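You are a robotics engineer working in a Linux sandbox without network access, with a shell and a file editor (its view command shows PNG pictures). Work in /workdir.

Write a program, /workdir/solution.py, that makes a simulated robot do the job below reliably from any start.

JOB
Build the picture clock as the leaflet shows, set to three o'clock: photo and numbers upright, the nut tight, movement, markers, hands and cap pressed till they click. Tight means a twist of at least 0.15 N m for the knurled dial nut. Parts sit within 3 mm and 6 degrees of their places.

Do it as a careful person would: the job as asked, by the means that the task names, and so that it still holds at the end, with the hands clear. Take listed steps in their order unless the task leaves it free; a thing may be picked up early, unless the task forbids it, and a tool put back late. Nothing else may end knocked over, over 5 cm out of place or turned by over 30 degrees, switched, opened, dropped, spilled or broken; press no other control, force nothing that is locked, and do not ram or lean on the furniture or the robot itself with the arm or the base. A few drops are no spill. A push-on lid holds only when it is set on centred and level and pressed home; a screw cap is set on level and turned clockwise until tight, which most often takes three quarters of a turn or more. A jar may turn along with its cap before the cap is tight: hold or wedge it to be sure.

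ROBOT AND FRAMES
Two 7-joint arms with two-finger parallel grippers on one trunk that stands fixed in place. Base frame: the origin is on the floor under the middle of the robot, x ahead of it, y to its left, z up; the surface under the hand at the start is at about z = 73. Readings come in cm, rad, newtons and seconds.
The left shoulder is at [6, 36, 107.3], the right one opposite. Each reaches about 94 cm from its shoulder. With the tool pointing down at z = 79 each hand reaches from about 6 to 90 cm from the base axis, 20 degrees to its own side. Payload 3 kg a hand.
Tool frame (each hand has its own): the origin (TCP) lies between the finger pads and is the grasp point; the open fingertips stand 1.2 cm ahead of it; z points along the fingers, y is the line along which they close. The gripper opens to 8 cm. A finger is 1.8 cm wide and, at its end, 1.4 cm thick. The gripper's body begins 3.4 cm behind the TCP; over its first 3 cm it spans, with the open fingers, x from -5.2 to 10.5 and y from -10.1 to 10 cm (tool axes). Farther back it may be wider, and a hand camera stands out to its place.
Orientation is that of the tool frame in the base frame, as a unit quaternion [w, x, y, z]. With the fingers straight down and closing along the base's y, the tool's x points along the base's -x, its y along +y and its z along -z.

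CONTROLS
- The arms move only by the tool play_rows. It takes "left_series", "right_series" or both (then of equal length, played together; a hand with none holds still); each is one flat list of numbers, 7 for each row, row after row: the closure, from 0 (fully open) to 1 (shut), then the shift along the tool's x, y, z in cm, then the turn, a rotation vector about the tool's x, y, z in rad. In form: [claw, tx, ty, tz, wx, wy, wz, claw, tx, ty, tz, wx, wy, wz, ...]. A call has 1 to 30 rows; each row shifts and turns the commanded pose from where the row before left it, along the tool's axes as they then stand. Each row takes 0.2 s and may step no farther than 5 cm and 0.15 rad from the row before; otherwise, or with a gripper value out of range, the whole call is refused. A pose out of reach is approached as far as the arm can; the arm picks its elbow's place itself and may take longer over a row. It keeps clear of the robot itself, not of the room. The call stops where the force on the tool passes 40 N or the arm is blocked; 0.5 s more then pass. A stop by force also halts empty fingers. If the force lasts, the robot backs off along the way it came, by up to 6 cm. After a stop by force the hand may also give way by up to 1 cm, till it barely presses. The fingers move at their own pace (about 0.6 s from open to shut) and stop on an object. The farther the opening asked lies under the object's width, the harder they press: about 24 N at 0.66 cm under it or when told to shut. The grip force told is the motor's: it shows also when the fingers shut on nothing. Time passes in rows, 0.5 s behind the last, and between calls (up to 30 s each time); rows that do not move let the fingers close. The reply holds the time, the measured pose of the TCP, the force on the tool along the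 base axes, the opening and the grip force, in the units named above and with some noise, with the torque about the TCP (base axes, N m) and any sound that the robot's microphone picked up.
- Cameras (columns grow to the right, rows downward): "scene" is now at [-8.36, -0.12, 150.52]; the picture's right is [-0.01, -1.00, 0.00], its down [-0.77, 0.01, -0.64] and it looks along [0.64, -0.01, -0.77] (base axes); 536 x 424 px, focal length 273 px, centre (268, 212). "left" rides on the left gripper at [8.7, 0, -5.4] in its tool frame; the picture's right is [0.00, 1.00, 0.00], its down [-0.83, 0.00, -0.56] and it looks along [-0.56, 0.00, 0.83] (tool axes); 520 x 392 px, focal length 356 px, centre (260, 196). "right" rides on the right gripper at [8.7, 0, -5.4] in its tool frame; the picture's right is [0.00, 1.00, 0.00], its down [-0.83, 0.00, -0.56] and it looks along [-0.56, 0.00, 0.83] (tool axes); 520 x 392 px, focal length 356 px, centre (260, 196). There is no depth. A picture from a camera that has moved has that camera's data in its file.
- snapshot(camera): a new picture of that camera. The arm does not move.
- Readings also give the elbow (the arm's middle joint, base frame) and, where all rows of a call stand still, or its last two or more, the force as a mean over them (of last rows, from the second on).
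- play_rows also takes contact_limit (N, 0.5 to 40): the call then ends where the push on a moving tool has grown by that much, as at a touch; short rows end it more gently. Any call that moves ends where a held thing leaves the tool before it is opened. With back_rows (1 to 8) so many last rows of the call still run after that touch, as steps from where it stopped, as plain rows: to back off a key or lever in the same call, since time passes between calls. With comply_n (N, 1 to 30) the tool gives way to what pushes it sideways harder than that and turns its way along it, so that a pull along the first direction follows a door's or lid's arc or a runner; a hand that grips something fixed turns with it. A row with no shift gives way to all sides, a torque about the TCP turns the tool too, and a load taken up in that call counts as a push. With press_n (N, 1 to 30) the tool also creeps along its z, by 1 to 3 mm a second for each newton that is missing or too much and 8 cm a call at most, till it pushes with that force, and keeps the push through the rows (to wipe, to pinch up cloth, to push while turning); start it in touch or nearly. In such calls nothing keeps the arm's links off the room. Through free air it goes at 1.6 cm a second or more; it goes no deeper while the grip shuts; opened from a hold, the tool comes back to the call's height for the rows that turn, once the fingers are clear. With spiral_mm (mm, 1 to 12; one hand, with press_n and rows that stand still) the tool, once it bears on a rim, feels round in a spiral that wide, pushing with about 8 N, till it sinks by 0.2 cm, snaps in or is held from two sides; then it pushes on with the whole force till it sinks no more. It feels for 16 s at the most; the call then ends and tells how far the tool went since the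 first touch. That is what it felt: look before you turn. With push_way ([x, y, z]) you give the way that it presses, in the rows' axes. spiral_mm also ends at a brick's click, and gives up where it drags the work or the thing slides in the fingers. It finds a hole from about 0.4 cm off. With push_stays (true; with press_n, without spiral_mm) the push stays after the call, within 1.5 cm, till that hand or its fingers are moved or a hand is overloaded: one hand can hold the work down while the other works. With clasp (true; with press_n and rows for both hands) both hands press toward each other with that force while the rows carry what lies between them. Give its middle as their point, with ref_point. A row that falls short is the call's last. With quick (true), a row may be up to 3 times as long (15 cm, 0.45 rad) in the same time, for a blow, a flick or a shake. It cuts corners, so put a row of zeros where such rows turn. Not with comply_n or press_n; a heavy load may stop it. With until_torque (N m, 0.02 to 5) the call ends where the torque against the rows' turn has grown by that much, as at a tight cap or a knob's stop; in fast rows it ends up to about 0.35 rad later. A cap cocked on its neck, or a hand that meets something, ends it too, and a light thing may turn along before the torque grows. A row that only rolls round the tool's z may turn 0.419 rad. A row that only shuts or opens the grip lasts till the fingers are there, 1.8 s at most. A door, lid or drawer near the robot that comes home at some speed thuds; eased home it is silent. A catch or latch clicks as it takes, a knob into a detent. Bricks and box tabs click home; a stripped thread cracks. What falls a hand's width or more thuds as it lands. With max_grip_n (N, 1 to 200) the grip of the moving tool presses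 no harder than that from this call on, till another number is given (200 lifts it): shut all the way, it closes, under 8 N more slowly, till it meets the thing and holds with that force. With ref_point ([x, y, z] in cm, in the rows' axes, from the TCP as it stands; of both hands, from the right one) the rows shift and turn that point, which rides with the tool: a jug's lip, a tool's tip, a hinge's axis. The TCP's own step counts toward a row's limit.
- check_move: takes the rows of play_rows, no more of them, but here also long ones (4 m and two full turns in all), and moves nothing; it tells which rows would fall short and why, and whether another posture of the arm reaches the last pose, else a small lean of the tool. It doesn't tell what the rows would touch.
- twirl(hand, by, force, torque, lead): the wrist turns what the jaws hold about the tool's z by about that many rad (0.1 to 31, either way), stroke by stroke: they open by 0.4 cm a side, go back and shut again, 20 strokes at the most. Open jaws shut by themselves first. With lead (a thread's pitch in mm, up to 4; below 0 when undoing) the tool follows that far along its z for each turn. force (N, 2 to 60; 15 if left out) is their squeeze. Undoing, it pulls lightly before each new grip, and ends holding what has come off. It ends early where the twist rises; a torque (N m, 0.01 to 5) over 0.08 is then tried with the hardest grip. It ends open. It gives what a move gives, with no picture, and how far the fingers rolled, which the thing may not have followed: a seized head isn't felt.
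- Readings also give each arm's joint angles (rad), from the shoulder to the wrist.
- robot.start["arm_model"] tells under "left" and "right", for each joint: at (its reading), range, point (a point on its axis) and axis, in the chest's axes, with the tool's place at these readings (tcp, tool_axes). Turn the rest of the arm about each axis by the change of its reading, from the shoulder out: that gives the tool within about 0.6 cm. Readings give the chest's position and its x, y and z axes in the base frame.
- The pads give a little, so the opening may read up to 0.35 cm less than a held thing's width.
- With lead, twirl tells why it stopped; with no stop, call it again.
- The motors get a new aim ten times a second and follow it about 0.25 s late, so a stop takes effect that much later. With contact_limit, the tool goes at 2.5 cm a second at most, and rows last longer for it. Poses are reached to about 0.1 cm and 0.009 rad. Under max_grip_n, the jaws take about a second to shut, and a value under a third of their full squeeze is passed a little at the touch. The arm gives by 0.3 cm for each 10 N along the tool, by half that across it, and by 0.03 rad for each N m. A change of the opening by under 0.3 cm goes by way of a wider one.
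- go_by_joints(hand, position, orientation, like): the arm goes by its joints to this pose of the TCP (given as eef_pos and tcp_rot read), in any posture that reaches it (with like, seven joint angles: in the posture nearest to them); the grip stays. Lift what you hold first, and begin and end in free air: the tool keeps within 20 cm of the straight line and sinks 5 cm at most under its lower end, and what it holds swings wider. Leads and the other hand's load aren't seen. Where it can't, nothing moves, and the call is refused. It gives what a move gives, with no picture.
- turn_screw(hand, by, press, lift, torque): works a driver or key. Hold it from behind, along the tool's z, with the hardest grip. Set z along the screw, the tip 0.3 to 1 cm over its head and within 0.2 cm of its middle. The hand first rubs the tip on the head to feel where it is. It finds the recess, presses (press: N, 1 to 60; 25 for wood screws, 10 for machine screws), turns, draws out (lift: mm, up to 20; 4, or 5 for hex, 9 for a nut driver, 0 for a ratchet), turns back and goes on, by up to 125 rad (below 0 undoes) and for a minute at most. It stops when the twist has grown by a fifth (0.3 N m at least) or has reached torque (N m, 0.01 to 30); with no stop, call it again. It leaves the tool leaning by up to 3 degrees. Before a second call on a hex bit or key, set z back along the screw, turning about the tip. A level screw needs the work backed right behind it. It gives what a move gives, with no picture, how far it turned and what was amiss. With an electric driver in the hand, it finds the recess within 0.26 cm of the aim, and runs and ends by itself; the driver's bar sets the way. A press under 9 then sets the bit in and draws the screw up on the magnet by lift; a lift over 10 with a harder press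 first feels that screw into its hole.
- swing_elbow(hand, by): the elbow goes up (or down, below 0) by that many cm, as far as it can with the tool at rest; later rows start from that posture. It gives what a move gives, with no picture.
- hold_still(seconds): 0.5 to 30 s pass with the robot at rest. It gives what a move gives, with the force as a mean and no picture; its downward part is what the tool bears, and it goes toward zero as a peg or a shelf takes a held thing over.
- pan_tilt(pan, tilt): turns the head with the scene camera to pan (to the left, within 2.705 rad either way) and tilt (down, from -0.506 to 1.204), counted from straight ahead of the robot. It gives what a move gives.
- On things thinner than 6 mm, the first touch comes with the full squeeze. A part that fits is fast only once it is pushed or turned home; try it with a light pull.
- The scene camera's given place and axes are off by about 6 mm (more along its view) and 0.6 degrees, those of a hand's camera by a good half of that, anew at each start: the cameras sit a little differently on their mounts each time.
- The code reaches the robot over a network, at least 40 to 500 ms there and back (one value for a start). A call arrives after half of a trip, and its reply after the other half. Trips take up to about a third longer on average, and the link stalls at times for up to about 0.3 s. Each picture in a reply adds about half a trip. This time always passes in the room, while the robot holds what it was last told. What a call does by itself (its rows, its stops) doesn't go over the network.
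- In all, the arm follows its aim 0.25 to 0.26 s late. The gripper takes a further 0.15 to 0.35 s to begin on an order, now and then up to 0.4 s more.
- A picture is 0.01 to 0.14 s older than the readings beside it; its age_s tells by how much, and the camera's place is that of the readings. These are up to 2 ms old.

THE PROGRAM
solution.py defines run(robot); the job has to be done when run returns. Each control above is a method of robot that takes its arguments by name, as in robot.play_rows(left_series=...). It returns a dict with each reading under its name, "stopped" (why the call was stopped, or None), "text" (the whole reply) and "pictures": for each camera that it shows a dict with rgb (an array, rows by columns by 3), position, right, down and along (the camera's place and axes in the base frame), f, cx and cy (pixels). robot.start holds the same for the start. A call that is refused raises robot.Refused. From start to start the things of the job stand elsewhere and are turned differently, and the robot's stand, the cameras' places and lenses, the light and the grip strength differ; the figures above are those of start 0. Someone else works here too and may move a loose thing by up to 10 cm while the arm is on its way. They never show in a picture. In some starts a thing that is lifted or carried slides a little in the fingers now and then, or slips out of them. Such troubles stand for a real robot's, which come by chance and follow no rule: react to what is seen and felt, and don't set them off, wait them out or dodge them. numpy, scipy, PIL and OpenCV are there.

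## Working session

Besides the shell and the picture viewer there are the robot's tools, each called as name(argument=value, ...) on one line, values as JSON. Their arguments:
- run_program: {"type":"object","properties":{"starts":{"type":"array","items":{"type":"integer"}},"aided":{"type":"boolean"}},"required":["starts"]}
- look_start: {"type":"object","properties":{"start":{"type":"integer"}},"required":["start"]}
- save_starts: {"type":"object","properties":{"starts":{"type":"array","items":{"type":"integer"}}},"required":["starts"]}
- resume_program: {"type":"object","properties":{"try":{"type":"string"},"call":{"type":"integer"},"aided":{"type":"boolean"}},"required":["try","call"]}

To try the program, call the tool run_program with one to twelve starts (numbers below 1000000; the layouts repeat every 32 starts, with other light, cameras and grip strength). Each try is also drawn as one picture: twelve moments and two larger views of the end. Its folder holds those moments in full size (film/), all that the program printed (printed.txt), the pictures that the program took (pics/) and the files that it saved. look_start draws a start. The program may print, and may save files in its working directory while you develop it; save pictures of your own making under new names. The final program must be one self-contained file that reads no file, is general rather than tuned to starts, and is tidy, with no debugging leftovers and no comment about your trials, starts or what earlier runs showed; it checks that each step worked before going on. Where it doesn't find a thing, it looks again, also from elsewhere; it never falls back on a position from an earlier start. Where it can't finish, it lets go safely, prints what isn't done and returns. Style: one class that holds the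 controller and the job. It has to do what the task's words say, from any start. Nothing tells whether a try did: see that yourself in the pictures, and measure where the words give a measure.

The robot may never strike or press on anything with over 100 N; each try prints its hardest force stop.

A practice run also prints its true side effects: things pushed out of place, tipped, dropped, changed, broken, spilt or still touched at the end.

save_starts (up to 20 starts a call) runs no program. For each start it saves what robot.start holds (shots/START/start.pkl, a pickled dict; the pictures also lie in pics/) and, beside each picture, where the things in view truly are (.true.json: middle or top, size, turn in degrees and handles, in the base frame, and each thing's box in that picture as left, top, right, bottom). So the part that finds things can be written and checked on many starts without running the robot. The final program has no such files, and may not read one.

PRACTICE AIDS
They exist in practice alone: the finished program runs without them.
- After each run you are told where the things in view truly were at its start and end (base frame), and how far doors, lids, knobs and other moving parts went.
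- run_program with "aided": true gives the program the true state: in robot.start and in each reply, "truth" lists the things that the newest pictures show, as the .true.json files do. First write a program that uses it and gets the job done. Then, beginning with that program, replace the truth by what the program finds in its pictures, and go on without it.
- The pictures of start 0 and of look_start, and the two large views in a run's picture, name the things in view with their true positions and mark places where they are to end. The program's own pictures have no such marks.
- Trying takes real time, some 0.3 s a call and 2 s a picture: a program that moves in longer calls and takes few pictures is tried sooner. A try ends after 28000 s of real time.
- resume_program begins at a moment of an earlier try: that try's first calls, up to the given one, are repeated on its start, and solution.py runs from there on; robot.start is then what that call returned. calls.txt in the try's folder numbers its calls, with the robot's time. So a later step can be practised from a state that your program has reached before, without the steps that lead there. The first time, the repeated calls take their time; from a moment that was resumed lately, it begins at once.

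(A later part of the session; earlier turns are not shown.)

```bash
cd /workdir; cat dev/c_scene.py
```

```text
# ---------------------------------------------------------------- the table, mapped from above

CELL, CORNER, CELLS = 0.2, np.array([24.0, -80.0]), (400, 740)
PLACES = np.float32(CORNER + CELL * np.moveaxis(np.indices(CELLS), 0, -1))


def map_pixels(points):
    """Column and row of base points on the map."""
    return ((np.asarray(points)[..., :2] - CORNER) / CELL)[..., ::-1]


def map_cells(points):
    column, row = np.moveaxis(np.int32(map_pixels(points) + 0.5), -1, 0)
    return np.clip(row, 0, CELLS[0] - 1), np.clip(column, 0, CELLS[1] - 1)


def map_place(cell):
    return CORNER + CELL * np.asarray(cell)


def away_from(place):
    """Each cell's distance from the place."""
    return np.linalg.norm(PLACES - np.float32(place[:2]), axis=-1)


def blurred(image, width):
    return cv2.GaussianBlur(np.float32(image), (0, 0), width / CELL)


def disc(radius):
    steps = CELL * np.arange(-round(radius / CELL), round(radius / CELL) + 1)
    return np.uint8(np.hypot(steps, steps[:, None]) < radius + CELL / 2)


def distance_to(mask):
    return CELL * cv2.distanceTransform(np.uint8(~mask), cv2.DIST_L2, cv2.DIST_MASK_PRECISE)


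def from_above(view, image, height):
    """The image as it falls on a level plane that high over the table."""
    plane = np.array([[0, CELL, CORNER[0]], [CELL, 0, CORNER[1]], [0, 0, TABLE + height]])
    plane[:, 2] -= view.eye
    lens = np.array([[view.f, 0, view.centre[0]], [0, view.f, view.centre[1]], [0, 0, 1]])
    return cv2.warpPerspective(image, lens @ view.pose[:3, :3].T @ plane, CELLS[::-1],
                               flags=cv2.INTER_LINEAR | cv2.WARP_INVERSE_MAP)


def votes(views, images, height, blockers=()):
    """The mean of the views' images on a level plane, and how many views see each cell."""
    total, count = 0, np.zeros(CELLS, np.uint16)
    for view, image in zip(views, images):
        seen = from_above(view, view.free, height)
        for corners in (carry(pose, body.corners) for model, pose in blockers for body in model.bodies):
            above = np.maximum(corners[:, 2:] - TABLE - height, 0)
            if above.any():
                throw = above / np.maximum(view.eye[2] - corners[:, 2:], 1)
                fill_hull(seen, map_pixels(corners + (corners - view.eye) * throw), 0)
        laid = from_above(view, image, height)
        total = total + np.uint16(cv2.bitwise_and(laid, laid, mask=seen)).reshape(CELLS + (-1,))
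        count += seen
    return np.float32(total) / np.float32(255 * np.maximum(count, 1))[..., None], count


def relief(things):
    """The height over the table of the things, given as (shape, pose), for each cell."""
    heights = np.zeros(CELLS, np.float32)
    bodies = [carry(pose, body.corners) for model, pose in things for body in model.bodies]
    for corners in sorted(bodies, key=lambda corners: corners[:, 2].max()):
        fill_hull(heights, map_pixels(corners), corners[:, 2].max() - TABLE)
    return heights


def find_board(views, holes, height, period):
    """The pose of the case or the rack, from the pattern of its holes."""
    greys = [np.log(np.float32(cv2.blur(view.rgb[..., 1], (3, 3))) + 10) for view in views]
    spots = [np.uint8(255 * ramp(cv2.morphologyEx(g, cv2.MORPH_BLACKHAT, np.ones((21, 21))), 0.1, 0.6)) for g in greys]
    mean, count = votes(views, spots, height)
    mean = mean[..., 0] * (count > 1)
    spot = np.clip(blurred(mean, 0.35) - blurred(mean, 1.0), -0.05, 0.1)
    tries = []
    for yaw in np.arange(0, period, 0.035):
        offsets = np.int32(np.round(carry(yawed((0, 0, 0), yaw), np.c_[holes, np.zeros(len(holes))])[:, :2] / CELL))
        total = sum(np.roll(spot, -offset, (0, 1)) for offset in offsets)
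        tries.append((total.max(), yawed((*map_place(np.unravel_index(total.argmax(), CELLS)), TABLE), yaw)))
    return max(tries, key=lambda found: found[0])[1]


def calibrate(views, boards, cameras, reaches):
    """Fits the boards, given as (shape, pose), and the errors of both cameras' mounts to all views at once."""
    spread = np.array([0.3, 0.3, 0.3, 0.01, 0.01, 0.01] * len(cameras) + list(FLAT) * len(boards))
    x = np.concatenate([np.r_[camera.fault[:3, 3], turn_between(np.eye(4), camera.fault)] for camera in cameras.values()]
                       + [np.zeros(6 * len(boards))])

    def unpack(y):
        steps = y.reshape(-1, 6)
        return ({hand: rigid(step[:3], step[3:]) for hand, step in zip(cameras, steps)},
                [(model, nudged(pose, step)) for (model, pose), step in zip(boards, steps[len(cameras):])])

    def errors(y):
        faults, placed = unpack(y)
        return np.concatenate([misfit(edges, placed[k][1], edges.view.told @ faults[edges.view.hand])
                               for k, edges in matched])

    for reach in reaches:
        placed = unpack(x)[1]
        matched = [(k, match(edges, reach)) for k, (model, pose) in enumerate(placed)
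                   for edges in traces(views, model, pose, placed[:k] + placed[k + 1:])]
        x = descend(errors, [edges for _, edges in matched], x, spread)
        for hand, fault in unpack(x)[0].items():
            cameras[hand].fault = fault
        for view in views:
            aim_view(view, cameras[view.hand].fault)
    return [pose for _, pose in unpack(x)[1]]


def upright_case(views, pose):
    """Of the case's four quarter turns, the one whose pocket lies where the views show it."""
    turns = [pose @ yawed((0, 0, 0), k * QUARTER) for k in range(4)]
    return max(turns, key=lambda turn: agreement(views, SHAPES["pocket"], turn, [(SHAPES["case"], turn)]))


def follow_case(views, guesses, blockers):
    """The pose, near one of the guesses, that the views bear out for the case; None if there is none."""
    face = SHAPES["case face"]
    poses = [refine(views, face, pose, (play, play, 0, 0, 0, play / 10), (1.5 * play, play, 0.2, 0.1, 0.05), blockers)
             for pose, play in guesses]
    best = max(poses, key=lambda pose: agreement(views, face, pose, blockers))
    return best if agreement(views, face, best, blockers) > 0.33 else None


def stamp_fits(signal, patches, yaws, allowed):
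    """For each yaw, (score, pose) where the patches, given as (outline, weight), fit the map's signal best."""
    for yaw in yaws:
        stamp = np.zeros((271, 271), np.float32)
        for outline, weight in patches:
            fill_hull(stamp, 135 + (outline @ yawed((0, 0, 0), -yaw)[:2, :2])[:, ::-1] / CELL, weight)
        fit = np.where(allowed, cv2.filter2D(np.float32(signal), -1, stamp, borderType=cv2.BORDER_CONSTANT), -np.inf)
        yield fit.max(), yawed((*map_place(np.unravel_index(fit.argmax(), CELLS)), TABLE), yaw)


def seek_case(views, last, blockers):
    """The case after it has been pushed away: a square of its size without wood, with wood around it."""
    shares, count = votes(views, [view.paint for view in views], CASE_TOP - 0.5)
    fits = stamp_fits((shares[..., 0] - 0.5) * (count > 0), [(square(12.5), -1), (square(10.3), 1)],
                      heading(last) + np.linspace(-0.3, 0.3, 7), away_from(last[:2, 3]) < 13)
    guesses = [(shifted(pose, (x, y, 0)), 0.7) for _, pose in fits for x, y in ring(0.9, count=4)]
    return follow_case(views, guesses + [(last, 0.3)], blockers)


def leaning(behind_foot):
    """The height of a leaflet that far behind its foot."""
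    return np.float32((behind_foot > 0) * np.minimum(1 + behind_foot / LEAFLET_LEAN, 28))


def find_walls(views, boards):
    """The heights of the walls, of the clock's leaflet, and of other wide things that may be leaflets."""
    shares, count = votes(views, [view.paint for view in views], 0.1, boards)
    fits = stamp_fits((shares[..., 0] - 0.65) * (count > 0), [(oblong(-3, 8, -24, 24), -1), (oblong(0, 8, -21, 21), 1)],
                      np.linspace(-0.2, 0.2, 41), (PLACES[..., 0] > 70) & (np.abs(PLACES[..., 1] + 10) < 35))
    leaflet = max(fits, key=lambda fit: fit[0])[1]
    behind, along = np.moveaxis((PLACES - leaflet[:2, 3]) @ leaflet[:2, :2], 2, 0)
    covered = (blurred(shares[..., 0], 0.3) > 0.55) & (relief(boards) == 0) & ((behind < -6) | (along > 30))
    cores, total = ndimage.label(distance_to(~covered) > 3.0)
    wide = (ndimage.sum_labels(cores > 0, cores, range(total + 1)) * CELL ** 2 > 45)[cores] & (PLACES[..., 1] > 30)
    others = cv2.morphologyEx(np.uint8(covered & (distance_to(wide) < 4.5)), cv2.MORPH_OPEN, np.ones((7, 7))) > 0
    return np.max([leaning(behind * (np.abs(along) < 21.1)), find_side_wall(views, boards), np.float32(45 * (PLACES[..., 0] > 101.5)),
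                   leaning(PLACES[..., 0] - np.maximum.accumulate(np.where(others, 0, PLACES[..., 0])))], 0)


def find_side_wall(views, boards):
    """The heights of the wall on the right, which begins where the wood's grain ends, and of its window sill."""
    grey, count = votes(views, [np.ascontiguousarray(view.rgb[..., 1]) for view in views], 0, boards)
    grey = cv2.blur(np.log(grey[..., 0] + 0.03), (7, 1))
    grain = np.abs(cv2.blur(grey, (1, 3)) - cv2.blur(grey, (1, 9))) * (count > 0)
    x, y = PLACES[:, 0, 0], PLACES[0, :, 1]
    grain = np.median(grain[(x > 36) & (x < 80)], 0)
    edge = y[(y < -45) & (grain < 0.4 * np.median(grain[np.abs(y + 42) < 6]))].max(initial=y[0]) + 1.5
    return np.float32(np.maximum(45 * (y < edge), 23 * (y < edge + 11) * (x[:, None] < 46)))


def unlike_wood(view):
    """How much each pixel differs from bare wood: in colour, and in colour or brightness."""
    grey = cv2.blur(view.rgb[..., 0], (3, 3))
    around = cv2.resize(cv2.medianBlur(np.ascontiguousarray(grey[2::4, 2::4]), 31), grey.shape[::-1])
    odd = np.uint8(255 * ramp(np.abs(np.log((grey + 8.0) / (around + 8.0))), 0.15, 0.3))
    return np.dstack([view.paint[..., 0], np.maximum(view.paint[..., 0], odd)])


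def find_columns(views, boards):
    """Heights of what stands on the table: columns through which few views show wood by its colour, and by its brightness too."""
    images = [unlike_wood(view) for view in views]
    heights, column = np.zeros(CELLS + (2,), np.float32), np.ones(CELLS + (2,), bool)
    least = np.where(votes(views, images, 0.2, boards)[1] > 5, 0.35, 0.7)[..., None]
    for height in np.arange(0.2, 13, 1.0):
        shares, count = votes(views, images, height, boards)
        shares[count == 0] = height > 1
        column &= shares > least
        heights[column & (shares > 0.7)] = height + 1.0
    return heights


def find_obstacles(columns, boards, parts, walls):
    """Heights of all that has no model. Shiny things show by their brightness alone, as shadows do; they count if they are wide."""
    plain, shiny, taken = columns[..., 0], 3.8 * (columns[..., 1] > 3), relief(map(solid_of, parts))
    known = (distance_to((walls > 0) | (relief(boards[:1]) > 0)) < 3.0) | (relief(boards) > 0)
    known |= (distance_to(taken > 0) < np.where(plain < 7, 1.2, 0.6)) | (distance_to(taken > 7) < 1.6)
    plain, shiny = (cv2.morphologyEx(np.float32(layer * ~known), cv2.MORPH_OPEN, disc(radius))
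                    for layer, radius in ((plain, 0.6), (shiny, 1.2)))
    return np.max([plain, shiny, walls], 0)


def blind_spots(views, boards, walls):
    """Places on the table that too few of the views show."""
    unseen = ((votes(views, [view.free for view in views], 0.8, boards)[1] < 2) & (relief(boards) == 0)
              & (distance_to(walls > 0) > 1) & (distance_to(walls > 40) > 8) & (np.abs(PLACES - (64, -11)) < (32, 61)).all(-1))
    places = []
    while len(places) < 4 and unseen.any():
        places.append(map_place(np.unravel_index((blurred(unseen, 3.0) * unseen).argmax(), CELLS)))
        unseen &= away_from(places[-1]) > 12
    return places


# ---------------------------------------------------------------- loose parts

def solid_of(part):
    return SHAPES[part.kind], part.pose


def hub_of(part):
    return carry(part.pose, KINDS[part.kind].hub)


def resting(kind, tilt, yaw, place, floor):
    """The pose of a part that lies on the floor with its hub over the place."""
    pose = rigid(turn=(0, 0, yaw)) @ rigid(turn=(0, tilt, 0))
    pose[:2, 3] = place[:2] - carry(pose, KINDS[kind].hub)[:2]
    pose[2, 3] = floor - carry(pose, SHAPES[kind].corners)[:, 2].min()
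    return pose


def find_blobs(views, floors, blockers):
    """For each paint, the cells that it covers on floors of the given heights."""
    best = np.zeros(CELLS + (4,), np.float32)
    for floor in np.unique(floors):
        near = (distance_to(floors == floor) < 0.6)[..., None]
        for height in (0.4, 1.25):
            best = np.maximum(best, near * votes(views, [view.paint for view in views], floor + height, blockers)[0])
    return {paint: ndimage.binary_fill_holes(blurred(best[..., PAINTS.index(paint)], 0.15) > 0.35)
            for paint in ("blue", "dark", "brass")}


def best_views(views, point, blockers, most):
    """The views that show this point largest."""
    probes = point + np.c_[ring(0.8, count=4), np.zeros(4)]
    shown = [view for view in views if visible(view, probes, blockers).sum() > 1]
    return sorted(shown, key=lambda view: -magnification(view, point))[:most]


def merit(views, kind, pose, blockers=()):
    model = SHAPES[kind]
    return (agreement(views, model, pose, blockers) + contrast(views, model, pose, blockers=blockers)[0]) / 2


def guesses(views, kinds, spot):
    """For each part and way of lying that could give the blob: (contrast, kind, pose)."""
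    for kind in kinds:
        known = KINDS[kind]
        if known.paint == spot.paint and known.widths[0] < spot.width < known.widths[1]:
            steps = np.linspace(-known.roam, known.roam, 7 if known.roam < 1 else 17)
            shifts = np.array(list(product(steps, steps, [0])))
            ways = [(tilt, yaws, spot.floor) for tilt, yaws in known.rests]
            if spot.in_socket and kind in MARKERS:
                ways.append((*known.rests[0], spot.floor - PIN))
            for tilt, yaws, level in ways:
                poses = [resting(kind, tilt, yaw, spot.place, level) for yaw in yaws]
                scores = np.array([contrast(views, SHAPES[kind], pose, shifts) for pose in poses])
                turn, shift = np.unravel_index(scores.argmax(), scores.shape)
                yield scores.max(), kind, shifted(poses[turn], shifts[shift])


def polish(views, kind, pose, blockers):
    """The best fit near the pose. A large part is also tried shifted, and in the turns that look alike."""
    model, known = SHAPES[kind], KINDS[kind]

    def best_of(starts):
        return max((refine(views, model, start, blockers=blockers) for start in starts),
                   key=lambda fit: agreement(views, model, fit, blockers))

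    pose = best_of([pose])
    for _ in range(2 * (known.roam > 1)):
        pose = best_of([shifted(pose, (x, y, 0)) for x, y in [(0, 0), *ring(0.7, count=6)]])
        pose = best_of([pose @ rigid(known.hub) @ yawed((0, 0, 0), turn) @ rigid(-known.hub) for turn in known.twins])
    return pose


def new_part(kind, pose, likeness, width):
    return Bag(kind=kind, pose=pose, merit=likeness, width=width, number=None, inspected=False, layings=0)


def identify(views, kinds, spot, blockers):
    """The part that explains a blob best, or None."""
    views = best_views(views, np.r_[spot.place, spot.floor + 1.0], blockers, 6)
    fits = [(kind, polish(views, kind, pose, blockers))
            for score, kind, pose in sorted(guesses(views[:3], kinds, spot), key=lambda guess: -guess[0])[:5] if score > 0.2]
    return max((new_part(kind, pose, merit(views, kind, pose, blockers) - 0.2 * (spot.in_socket and kind not in MARKERS), spot.width)
                for kind, pose in fits), key=lambda part: part.merit, default=None)


def spot_at(place, paint, width, floors, sockets):
    return Bag(place=place[:2], paint=paint, width=width, floor=TABLE + floors[map_cells(place)],
               in_socket=np.linalg.norm(sockets - place[:2], axis=1).min() < 0.9)


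def find_parts(views, kinds, floors, blockers, sockets, wanted, known):
    """The loose parts of these kinds that the views show in the wanted cells, other than the known things."""
    parts = []
    for paint, blob in find_blobs(views, floors, blockers).items():
        untried = np.uint8(wanted)
        while any(KINDS[kind].paint == paint for kind in kinds):
            taken = distance_to(relief(known + [solid_of(part) for part in parts]) > 0) < 0.3
            depth = blurred(distance_to(taken | ~blob), 0.2) * untried
            cell = np.unravel_index(depth.argmax(), CELLS)
            spot = spot_at(map_place(cell), paint, float(depth[cell]), floors, sockets)
            if spot.width < (0.3 if paint == "brass" else 0.5):
                break
            cv2.circle(untried, (int(cell[1]), int(cell[0])), round(1.5 * spot.width / CELL), 0, -1)
            if not (spot.in_socket and paint == "dark" and spot.width < 0.8):
                part = identify(views, kinds, spot, blockers)
                if part and part.merit > 0.36 and not taken[map_cells(hub_of(part))]:
                    read_face(views, part, blockers)
                    parts.append(part)
    return parts


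def find_candles(views, obstacles, boards):
    """The tall thin obstacles that are candles. They stand close to the parts, so their exact places matter."""
    labels, total = ndimage.label(obstacles > 7)
    for blob in (labels == k + 1 for k in range(total)):
        if blob.sum() * CELL ** 2 < 12:
            pose = yawed((*PLACES[blob].mean(0), TABLE), 0)
            shown = best_views(views, pose[:3, 3] + 6 * UP, boards, 6)
            pose = refine(shown, SHAPES["candle"], pose, (1, 1, 0, 0, 0, 0), (0.7, 0.4, 0.2, 0.1), boards)
            if agreement(shown, SHAPES["candle"], pose, boards) > 0.3:
                yield new_part("candle", pose, agreement(shown, SHAPES["candle"], pose, boards), 1.1)


def track(views, part, blockers):
    """The pose, near the part's last one, that the views bear out best."""
    model = SHAPES[part.kind]
    shifts = np.array(list(product(np.linspace(-0.6, 0.6, 9), np.linspace(-0.6, 0.6, 9), [0])))
    scores = contrast(views, model, part.pose, shifts, blockers) - 0.1 * np.linalg.norm(shifts, axis=1)
    spread = FLAT[:5] + (0,) if part.kind in ROUND and abs(part.pose[2, 2]) > 0.95 else FLAT
    poses = [refine(views, model, shifted(part.pose, shift), spread, blockers=blockers) for shift in (0, shifts[scores.argmax()])]
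    return max(poses, key=lambda pose: merit(views, part.kind, pose, blockers))


def face_print(views, pose, half, height, blockers=()):
    """What the views show on a square of the part's upper face, its +y at the top; None if they don't show it."""
    steps = np.linspace(-half, half, 33)
    points = carry(pose, np.dstack([*np.meshgrid(steps, -steps), np.full((33, 33), height)]))
    patches = [sample(view.rgb, project(view, points)) for view in best_views(views, points[16, 16], blockers, 4)
               if unit(view.eye - points[16, 16]) @ pose[:3, 2] > 0.45
               and visible(view, points[::8, ::8].reshape(-1, 3), blockers).all()]
    return np.median(patches[:3], 0) if patches else None


def numeral(number):
    """The look of a tile's underlined number, with a margin for shifts."""
    image = np.zeros((39 * 4, 39 * 4), np.uint8)
    for stroke in NUMERALS[number] + [[(-0.52, -0.85), (0.52, -0.85)]]:
        cv2.polylines(image, [np.int32(np.multiply(stroke, (58, -58)) + 78)], False, 255, 13, cv2.LINE_AA)
    return cv2.GaussianBlur(np.float32(cv2.resize(image, (39, 39), interpolation=cv2.INTER_AREA)), (0, 0), 0.9)


def read_face(views, part, blockers):
    """Reads a tile's number or the photo (number 0) and turns the part's pose so that the print is upright in it."""
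    if part.kind not in ("tile", "photo"):
        return
    patch = face_print(views, part.pose, *((1.1, 1.7) if part.kind == "tile" else (4.4, 0.4)), blockers)
    if patch is None:
        return
    faces = [np.rot90(patch[..., 0], -turn).copy() for turn in range(4)]
    if part.kind == "tile":
        score, number, turn = max((cv2.matchTemplate(numeral(number), face, cv2.TM_CCOEFF_NORMED).max() - 0.7, number, turn)
                                  for number in NUMERALS for turn, face in enumerate(faces))
    else:
        score, number, turn = max((np.log(face[:10].mean() / face[-10:].mean()) - 0.15, 0, turn) for turn, face in enumerate(faces))
    if score > 0:
        part.number, part.pose = number, part.pose @ yawed((0, 0, 0), turn * QUARTER)
```

run_program(starts=[104,94,46,67,88,54,61,43], aided=true)

```text
start 104: the program ran to its end; ended at 1550 s after 757 calls; force stops 0; side effects: none; picture: runs/028_start104/film.png
truly, at the start (base frame, cm): square clock case middle [69.3, -3.0, 74.8], turned -90.0 degrees; lake photo dial middle [69.6, -27.7, 73.7], turned -29.0 degrees; clock movement middle [86.4, -36.9, 76.1], turned -166.0 degrees; knurled dial nut middle [66.4, -39.6, 73.4], turned -76.0 degrees; number twelve tile middle [52.1, 3.4, 73.8], turned 160.0 degrees; number three tile middle [75.6, 28.5, 73.9], turned -113.0 degrees; number six tile middle [52.7, 24.6, 73.8], turned -88.0 degrees; number nine tile middle [78.1, 18.2, 73.8], turned 99.0 degrees; round hour stud middle [77.9, 10.2, 73.8], turned -93.0 degrees; round hour stud middle [81.1, 28.9, 73.8], turned 25.0 degrees; round hour stud middle [61.3, 35.1, 73.8], turned 54.0 degrees; round hour stud middle [54.0, 14.3, 73.8], turned -91.0 degrees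; round hour stud middle [85.5, 33.5, 73.8], turned 127.0 degrees; round hour stud middle [70.3, 39.5, 73.8], turned -150.0 degrees; short hour hand middle [47.2, -14.2, 73.4], turned -142.0 degrees; long minute hand middle [48.4, -33.1, 73.4], turned -123.0 degrees
truly, at the end (base frame, cm): square clock case middle [68.7, -3.2, 74.8], turned -91.0 degrees; lake photo dial middle [67.5, -3.1, 76.0], turned -91.0 degrees; clock movement middle [66.7, -3.1, 76.7], turned -92.0 degrees; knurled dial nut middle [67.4, -3.1, 77.1], turned -62.0 degrees; number twelve tile middle [75.2, -3.3, 76.7], turned -91.0 degrees; number three tile middle [67.3, -10.9, 76.7], turned -92.0 degrees; number six tile middle [59.6, -3.0, 76.7], turned -91.0 degrees; number nine tile middle [67.6, 4.7, 76.7], turned -91.0 degrees; round hour stud middle [72.1, 4.6, 76.7], turned -79.0 degrees; round hour stud middle [71.8, -11.0, 76.7], turned 8.0 degrees; round hour stud middle [75.3, 1.2, 76.7], turned -83.0 degrees; round hour stud middle [59.5, -7.5, 76.7], turned 82.0 degrees; round hour stud middle [59.7, 1.5, 76.7], turned -62.0 degrees; round hour stud middle [75.1, -7.8, 76.7], turned 24.0 degrees; round hour stud middle [62.8, -10.8, 76.7], turned 97.0 degrees; round hour stud middle [63.1, 4.8, 76.7], turned -33.0 degrees
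The clock is built and set to three o'clock.

start 94: the program ran to its end; ended at 1661 s after 796 calls; force stops 0; side effects: none; picture: runs/028_start94/film.png
truly, at the start (base frame, cm): square clock case middle [69.3, -8.0, 74.8], turned -90.0 degrees; lake photo dial middle [68.1, -27.7, 73.7], turned -10.0 degrees; clock movement middle [59.9, -43.9, 76.1], turned 39.0 degrees; knurled dial nut middle [51.2, -9.6, 73.4], turned 7.0 degrees; number twelve tile middle [70.4, 35.3, 73.8], turned -88.0 degrees; number three tile middle [44.5, 19.8, 73.8], turned -175.0 degrees; number six tile middle [48.4, 4.4, 73.8], turned 103.0 degrees; number nine tile middle [79.6, 17.0, 73.8], turned -163.0 degrees; round hour stud middle [83.1, 12.3, 73.8], turned 99.0 degrees; round hour stud middle [61.6, 30.9, 73.8], turned 39.0 degrees; round hour stud middle [78.7, 5.0, 73.8], turned -121.0 degrees; round hour stud middle [83.4, 8.1, 73.8], turned -148.0 degrees; round hour stud middle [79.6, -25.9, 73.8], turned -81.0 degrees; short hour hand middle [84.8, -50.2, 73.4], turned -68.0 degrees; long minute hand middle [43.1, -24.0, 73.4], turned -103.0 degrees; domed center cap middle [82.9, -42.1, 73.6], turned -81.0 degrees
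truly, at the end (base frame, cm): square clock case middle [68.8, -8.2, 74.8], turned -91.0 degrees; lake photo dial middle [67.5, -8.2, 76.0], turned -91.0 degrees; clock movement middle [66.8, -8.2, 76.7], turned -91.0 degrees; knurled dial nut middle [67.5, -8.2, 77.1], turned -35.0 degrees; number twelve tile middle [75.3, -8.3, 76.7], turned -91.0 degrees; number three tile middle [67.3, -16.0, 76.7], turned -93.0 degrees; number six tile middle [59.7, -8.0, 76.7], turned -91.0 degrees; number nine tile middle [67.6, -0.4, 76.7], turned -91.0 degrees; round hour stud middle [59.6, -12.5, 76.7], turned 52.0 degrees; round hour stud middle [72.1, -0.5, 76.7], turned 99.0 degrees; round hour stud middle [71.8, -16.1, 76.7], turned -65.0 degrees; round hour stud middle [75.4, -3.8, 76.7], turned 33.0 degrees; round hour stud middle [75.2, -12.8, 76.7], turned -167.0 degrees; round hour stud middle [59.8, -3.5, 76.7], turned 117.0 degrees; round hour stud middle [62.8, -15.9, 76.7], turned -66.0 degrees; short hour hand middle [67.5, -9.8, 78.0], turned -91.0 degrees
The clock is built and set to three o'clock.

start 46: the program ran to its end; ended at 1704 s after 837 calls; force stops 0; side effects: none; picture: runs/028_start46/film.png
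truly, at the start (base frame, cm): square clock case middle [64.4, -10.1, 74.8], turned -90.0 degrees; lake photo dial middle [61.0, -49.6, 73.7], turned 84.0 degrees; clock movement middle [73.9, -54.3, 76.1], turned -174.0 degrees; number twelve tile middle [41.3, -6.5, 73.8], turned -81.0 degrees; number three tile middle [78.2, 17.1, 73.8], turned -174.0 degrees; number six tile middle [44.2, -15.2, 73.8], turned 76.0 degrees; number nine tile middle [80.1, 23.2, 73.8], turned 94.0 degrees; round hour stud middle [66.8, 28.0, 73.7], turned -135.0 degrees; round hour stud middle [49.8, -9.4, 73.8], turned 33.0 degrees; round hour stud middle [73.6, 25.9, 73.8], turned 169.0 degrees; round hour stud middle [72.7, 12.5, 73.8], turned -17.0 degrees; short hour hand middle [92.8, -37.5, 73.4], turned -120.0 degrees; long minute hand middle [83.6, -39.5, 73.4], turned -131.0 degrees; domed center cap middle [66.9, -32.3, 73.6], turned 147.0 degrees; short candle middle [61.0, 29.5, 77.4], turned -90.0 degrees; short candle middle [70.0, 29.5, 77.4], turned -90.0 degrees
truly, at the end (base frame, cm): square clock case middle [64.0, -10.4, 74.8], turned -91.0 degrees; lake photo dial middle [62.7, -10.4, 76.0], turned -91.0 degrees; clock movement middle [62.0, -10.4, 76.7], turned -91.0 degrees; knurled dial nut middle [62.7, -10.4, 77.1], turned 63.0 degrees; number twelve tile middle [70.5, -10.5, 76.7], turned -91.0 degrees; number three tile middle [62.6, -18.2, 76.7], turned -90.0 degrees; number six tile middle [54.9, -10.2, 76.7], turned -91.0 degrees; number nine tile middle [62.9, -2.6, 76.7], turned -91.0 degrees; round hour stud middle [55.0, -5.7, 76.7], turned 61.0 degrees; round hour stud middle [54.9, -14.7, 76.7], turned 104.0 degrees; round hour stud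 middle [58.1, -18.1, 76.7], turned 20.0 degrees; round hour stud middle [70.6, -6.0, 76.7], turned -70.0 degrees; round hour stud middle [67.4, -2.7, 76.7], turned -80.0 degrees; round hour stud middle [70.5, -15.0, 76.8], turned 151.0 degrees; round hour stud middle [67.1, -18.3, 76.7], turned -105.0 degrees; short hour hand middle [92.8, -37.5, 73.4], turned -120.0 degrees
Gave up on hour hand: its part is not to be found within reach. Not done: hour hand, minute hand, cap.

start 67: the program ran to its end; ended at 1261 s after 713 calls; force stops 0; side effects: none; picture: runs/028_start67/film.png
truly, at the start (base frame, cm): square clock case middle [70.4, -17.1, 74.8], turned -91.0 degrees; lake photo dial middle [83.6, -53.0, 73.7], turned -45.0 degrees; clock movement middle [55.3, -34.9, 76.1], turned 75.0 degrees; knurled dial nut middle [62.5, -32.2, 73.4], turned 5.0 degrees; number twelve tile middle [63.1, 20.3, 73.8], turned -25.0 degrees; number three tile middle [45.8, 16.7, 73.8], turned -132.0 degrees; number six tile middle [51.9, -15.9, 73.8], turned 88.0 degrees; number nine tile middle [53.5, -8.2, 73.8], turned 65.0 degrees; round hour stud middle [82.1, 2.3, 73.8], turned 62.0 degrees; round hour stud middle [60.4, 15.6, 74.7], turned 1.0 degrees; round hour stud middle [61.8, -6.0, 73.8], turned 145.0 degrees; round hour stud middle [81.2, -4.2, 73.8], turned 177.0 degrees; round hour stud middle [76.0, 9.1, 73.8], turned -68.0 degrees; short hour hand middle [68.6, -46.2, 73.4], turned -6.0 degrees; long minute hand middle [76.5, -40.3, 73.4], turned 87.0 degrees; short candle middle [66.0, 24.5, 77.4], turned -90.0 degrees
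truly, at the end (base frame, cm): square clock case middle [69.8, -17.2, 74.8], turned -92.0 degrees; lake photo dial middle [68.6, -17.2, 76.0], turned -92.0 degrees; clock movement middle [67.9, -17.2, 76.7], turned -92.0 degrees; knurled dial nut middle [68.6, -17.2, 77.1], turned -93.0 degrees; number twelve tile middle [76.4, -17.4, 76.7], turned -92.0 degrees; number three tile middle [68.4, -25.0, 76.7], turned -92.0 degrees; number six tile middle [60.8, -17.0, 76.7], turned -92.0 degrees; number nine tile middle [68.8, -9.4, 76.7], turned -92.0 degrees; round hour stud middle [76.5, -12.9, 76.7], turned 81.0 degrees; round hour stud middle [60.6, -21.5, 76.7], turned 147.0 degrees; round hour stud middle [76.2, -21.9, 76.7], turned 161.0 degrees; round hour stud middle [60.9, -12.5, 76.7], turned 16.0 degrees; round hour stud middle [73.3, -9.5, 76.7], turned 100.0 degrees; round hour stud middle [63.9, -24.9, 76.7], turned 63.0 degrees; round hour stud middle [72.9, -25.1, 76.7], turned -172.0 degrees; round hour stud middle [64.3, -9.3, 76.7], turned -75.0 degrees
The clock is built and set to three o'clock.

start 88: the program ran to its end; ended at 1510 s after 776 calls; force stops 0; side effects: none; picture: runs/028_start88/film.png
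truly, at the start (base frame, cm): square clock case middle [66.7, -5.0, 74.8], turned -92.0 degrees; lake photo dial middle [40.1, -2.4, 73.7], turned -174.0 degrees; clock movement middle [55.2, -27.1, 76.1], turned 148.0 degrees; knurled dial nut middle [69.0, -30.8, 73.4], turned 135.0 degrees; number twelve tile middle [76.8, 14.8, 73.8], turned 144.0 degrees; number three tile middle [66.6, 30.6, 74.7], turned -90.0 degrees; number six tile middle [77.5, 27.7, 73.8], turned -146.0 degrees; number nine tile middle [82.7, 34.3, 73.8], turned -55.0 degrees; round hour stud middle [49.9, 12.2, 73.8], turned 177.0 degrees; round hour stud middle [55.4, 14.4, 74.7], turned -90.0 degrees; round hour stud middle [50.5, 7.6, 73.8], turned -174.0 degrees; round hour stud middle [56.2, 38.4, 73.8], turned 38.0 degrees; round hour stud middle [61.1, 35.9, 73.8], turned -3.0 degrees; round hour stud middle [78.0, 8.6, 73.8], turned -47.0 degrees; short hour hand middle [75.7, -37.4, 73.4], turned 158.0 degrees; long minute hand middle [76.6, -23.8, 73.4], turned -171.0 degrees
truly, at the end (base frame, cm): square clock case middle [66.3, -5.0, 74.8], turned -92.0 degrees; lake photo dial middle [65.0, -5.0, 76.0], turned -91.0 degrees; knurled dial nut middle [65.0, -5.0, 77.1], turned 124.0 degrees; number twelve tile middle [72.8, -5.2, 76.7], turned -92.0 degrees; number three tile middle [64.8, -12.8, 76.7], turned -91.0 degrees; number six tile middle [57.2, -4.8, 76.7], turned -92.0 degrees; number nine tile middle [65.3, 2.8, 76.7], turned -92.0 degrees; round hour stud middle [57.4, -0.3, 76.7], turned -108.0 degrees; round hour stud middle [60.8, 2.9, 76.7], turned 162.0 degrees; round hour stud middle [73.0, -0.7, 76.7], turned 106.0 degrees; round hour stud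 middle [72.7, -9.7, 76.7], turned 6.0 degrees; round hour stud middle [69.3, -12.9, 76.7], turned 126.0 degrees; round hour stud middle [60.3, -12.7, 76.7], turned -63.0 degrees; round hour stud middle [57.1, -9.3, 76.7], turned 172.0 degrees; short hour hand middle [65.0, -6.6, 78.0], turned -91.0 degrees; long minute hand middle [67.7, -5.0, 78.9], turned -91.0 degrees
The clock is built and set to three o'clock.

start 54: the program ran to its end; ended at 1615 s after 746 calls; force stops 0; side effects: none; picture: runs/028_start54/film.png
truly, at the start (base frame, cm): square clock case middle [63.9, -3.5, 74.8], turned -87.0 degrees; lake photo dial middle [60.6, -26.5, 73.7], turned -81.0 degrees; clock movement middle [73.5, -24.1, 76.1], turned 120.0 degrees; knurled dial nut middle [56.3, -37.5, 73.4], turned 136.0 degrees; number twelve tile middle [71.3, 10.9, 73.8], turned -65.0 degrees; number three tile middle [48.4, 10.7, 73.9], turned 160.0 degrees; number six tile middle [75.4, 38.4, 73.8], turned 107.0 degrees; number nine tile middle [71.5, 25.1, 73.8], turned 121.0 degrees; round hour stud middle [57.6, 29.8, 74.7], turned 149.0 degrees; round hour stud middle [70.0, 13.3, 73.8], turned 31.0 degrees; round hour stud middle [46.3, 33.4, 73.8], turned -73.0 degrees; round hour stud middle [41.3, 20.6, 73.8], turned 2.0 degrees; round hour stud middle [73.7, 20.7, 73.8], turned -81.0 degrees; round hour stud middle [47.0, 1.9, 73.8], turned -84.0 degrees; short hour hand middle [93.1, -33.4, 73.4], turned -130.0 degrees; long minute hand middle [65.6, -41.9, 73.4], turned 38.0 degrees
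truly, at the end (base frame, cm): square clock case middle [63.5, -3.8, 74.8], turned -87.0 degrees; lake photo dial middle [62.2, -3.9, 76.0], turned -87.0 degrees; clock movement middle [61.5, -3.9, 76.7], turned -87.0 degrees; knurled dial nut middle [62.2, -3.9, 77.1], turned 158.0 degrees; number twelve tile middle [70.0, -3.5, 76.7], turned -89.0 degrees; number three tile middle [62.6, -11.7, 76.7], turned -86.0 degrees; number six tile middle [54.4, -4.3, 76.7], turned -88.0 degrees; number nine tile middle [61.8, 3.9, 76.7], turned -87.0 degrees; round hour stud middle [69.7, 1.0, 76.7], turned 163.0 degrees; round hour stud middle [66.3, 4.1, 76.7], turned -66.0 degrees; round hour stud middle [67.1, -11.5, 76.7], turned -41.0 degrees; round hour stud middle [54.6, -8.8, 76.7], turned 62.0 degrees; round hour stud middle [58.1, -11.9, 76.7], turned 176.0 degrees; round hour stud middle [70.2, -8.0, 76.7], turned -64.0 degrees; short hour hand middle [62.3, -5.6, 78.0], turned -87.0 degrees; long minute hand middle [64.8, -3.8, 78.9], turned -87.0 degrees
The clock is built and set to three o'clock.

start 61: the program ran to its end; ended at 1421 s after 817 calls; force stops 0; side effects: none; picture: runs/028_start61/film.png
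truly, at the start (base frame, cm): square clock case middle [65.7, -8.5, 74.8], turned -89.0 degrees; lake photo dial middle [43.5, -12.2, 73.7], turned -20.0 degrees; clock movement middle [57.1, -48.3, 76.1], turned 137.0 degrees; knurled dial nut middle [53.1, -28.8, 73.4], turned 57.0 degrees; number twelve tile middle [73.5, 18.1, 73.8], turned -106.0 degrees; number three tile middle [57.3, 7.6, 73.8], turned 88.0 degrees; number six tile middle [37.5, 11.0, 73.8], turned -51.0 degrees; number nine tile middle [60.9, 5.7, 73.8], turned 165.0 degrees; round hour stud middle [74.6, 25.2, 73.8], turned 165.0 degrees; round hour stud middle [53.3, 7.8, 73.8], turned 178.0 degrees; round hour stud middle [74.1, 8.2, 73.8], turned -19.0 degrees; round hour stud middle [69.4, 7.0, 73.8], turned 58.0 degrees; short hour hand middle [82.6, -35.7, 73.4], turned 133.0 degrees; long minute hand middle [71.7, -29.5, 73.4], turned -119.0 degrees; domed center cap middle [76.9, -37.8, 73.6], turned 154.0 degrees; marker rack middle [61.0, 22.5, 73.8], turned -90.0 degrees
truly, at the end (base frame, cm): square clock case middle [65.2, -8.9, 74.8], turned -88.0 degrees; lake photo dial middle [63.9, -8.9, 76.0], turned -88.0 degrees; clock movement middle [63.2, -8.9, 76.7], turned -88.0 degrees; knurled dial nut middle [63.9, -8.9, 77.1], turned 71.0 degrees; number twelve tile middle [71.7, -8.7, 76.7], turned -89.0 degrees; number three tile middle [64.1, -16.7, 76.7], turned -89.0 degrees; number six tile middle [56.1, -9.1, 76.7], turned -88.0 degrees; number nine tile middle [63.7, -1.1, 76.7], turned -89.0 degrees; round hour stud middle [68.2, -1.0, 76.7], turned 9.0 degrees; round hour stud middle [68.6, -16.6, 76.7], turned 120.0 degrees; round hour stud middle [59.7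, -16.8, 76.7], turned 145.0 degrees; round hour stud middle [59.2, -1.2, 76.7], turned -47.0 degrees; round hour stud middle [71.6, -4.2, 76.7], turned 114.0 degrees; round hour stud middle [56.3, -13.6, 76.7], turned -36.0 degrees; round hour stud middle [71.9, -13.2, 76.7], turned -59.0 degrees; short hour hand middle [64.0, -10.6, 78.0], turned -89.0 degrees
The clock is built and set to three o'clock.

start 43: the program ran to its end; ended at 1453 s after 700 calls; force stops 0; side effects: none; picture: runs/028_start43/film.png
truly, at the start (base frame, cm): square clock case middle [68.9, -31.2, 74.8], turned 180.0 degrees; lake photo dial middle [51.1, -63.8, 73.7], turned -126.0 degrees; clock movement middle [73.7, -58.1, 76.1], turned 21.0 degrees; knurled dial nut middle [58.1, -49.5, 73.4], turned 173.0 degrees; number twelve tile middle [52.6, 12.4, 73.8], turned 52.0 degrees; number three tile middle [84.3, -2.0, 73.8], turned 10.0 degrees; number six tile middle [77.7, 8.7, 73.8], turned -104.0 degrees; number nine tile middle [45.9, -12.5, 73.8], turned 5.0 degrees; round hour stud middle [70.3, -13.9, 73.8], turned 65.0 degrees; round hour stud middle [53.9, -38.4, 73.8], turned -24.0 degrees; round hour stud middle [80.0, 15.5, 73.8], turned 98.0 degrees; round hour stud middle [59.6, -14.7, 73.8], turned 91.0 degrees; round hour stud middle [67.9, -11.8, 73.8], turned -77.0 degrees; round hour stud middle [50.2, -16.1, 73.8], turned -9.0 degrees; short hour hand middle [46.5, -37.8, 73.4], turned 168.0 degrees; long minute hand middle [48.0, -23.1, 73.4], turned -91.0 degrees
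truly, at the end (base frame, cm): square clock case middle [68.5, -31.4, 74.8], turned 180.0 degrees; lake photo dial middle [68.5, -30.1, 76.0], turned 180.0 degrees; knurled dial nut middle [68.5, -30.1, 77.1], turned 150.0 degrees; number twelve tile middle [68.5, -37.9, 76.7], turned 179.0 degrees; number three tile middle [60.7, -30.0, 76.7], turned -180.0 degrees; number six tile middle [68.6, -22.3, 76.7], turned 179.0 degrees; number nine tile middle [76.3, -30.1, 76.7], turned 179.0 degrees; round hour stud middle [76.4, -25.6, 76.7], turned -55.0 degrees; round hour stud middle [60.7, -34.5, 76.7], turned -38.0 degrees; round hour stud middle [64.0, -37.9, 76.7], turned -36.0 degrees; round hour stud middle [73.1, -22.3, 76.7], turned -52.0 degrees; round hour stud middle [76.3, -34.6, 76.7], turned 46.0 degrees; round hour stud middle [60.8, -25.5, 76.7], turned 105.0 degrees; round hour stud middle [64.1, -22.3, 76.7], turned -16.0 degrees; round hour stud middle [73.0, -37.9, 76.7], turned -26.0 degrees; short hour hand middle [66.9, -30.1, 78.0], turned -180.0 degrees
The clock is built and set to three o'clock.
```

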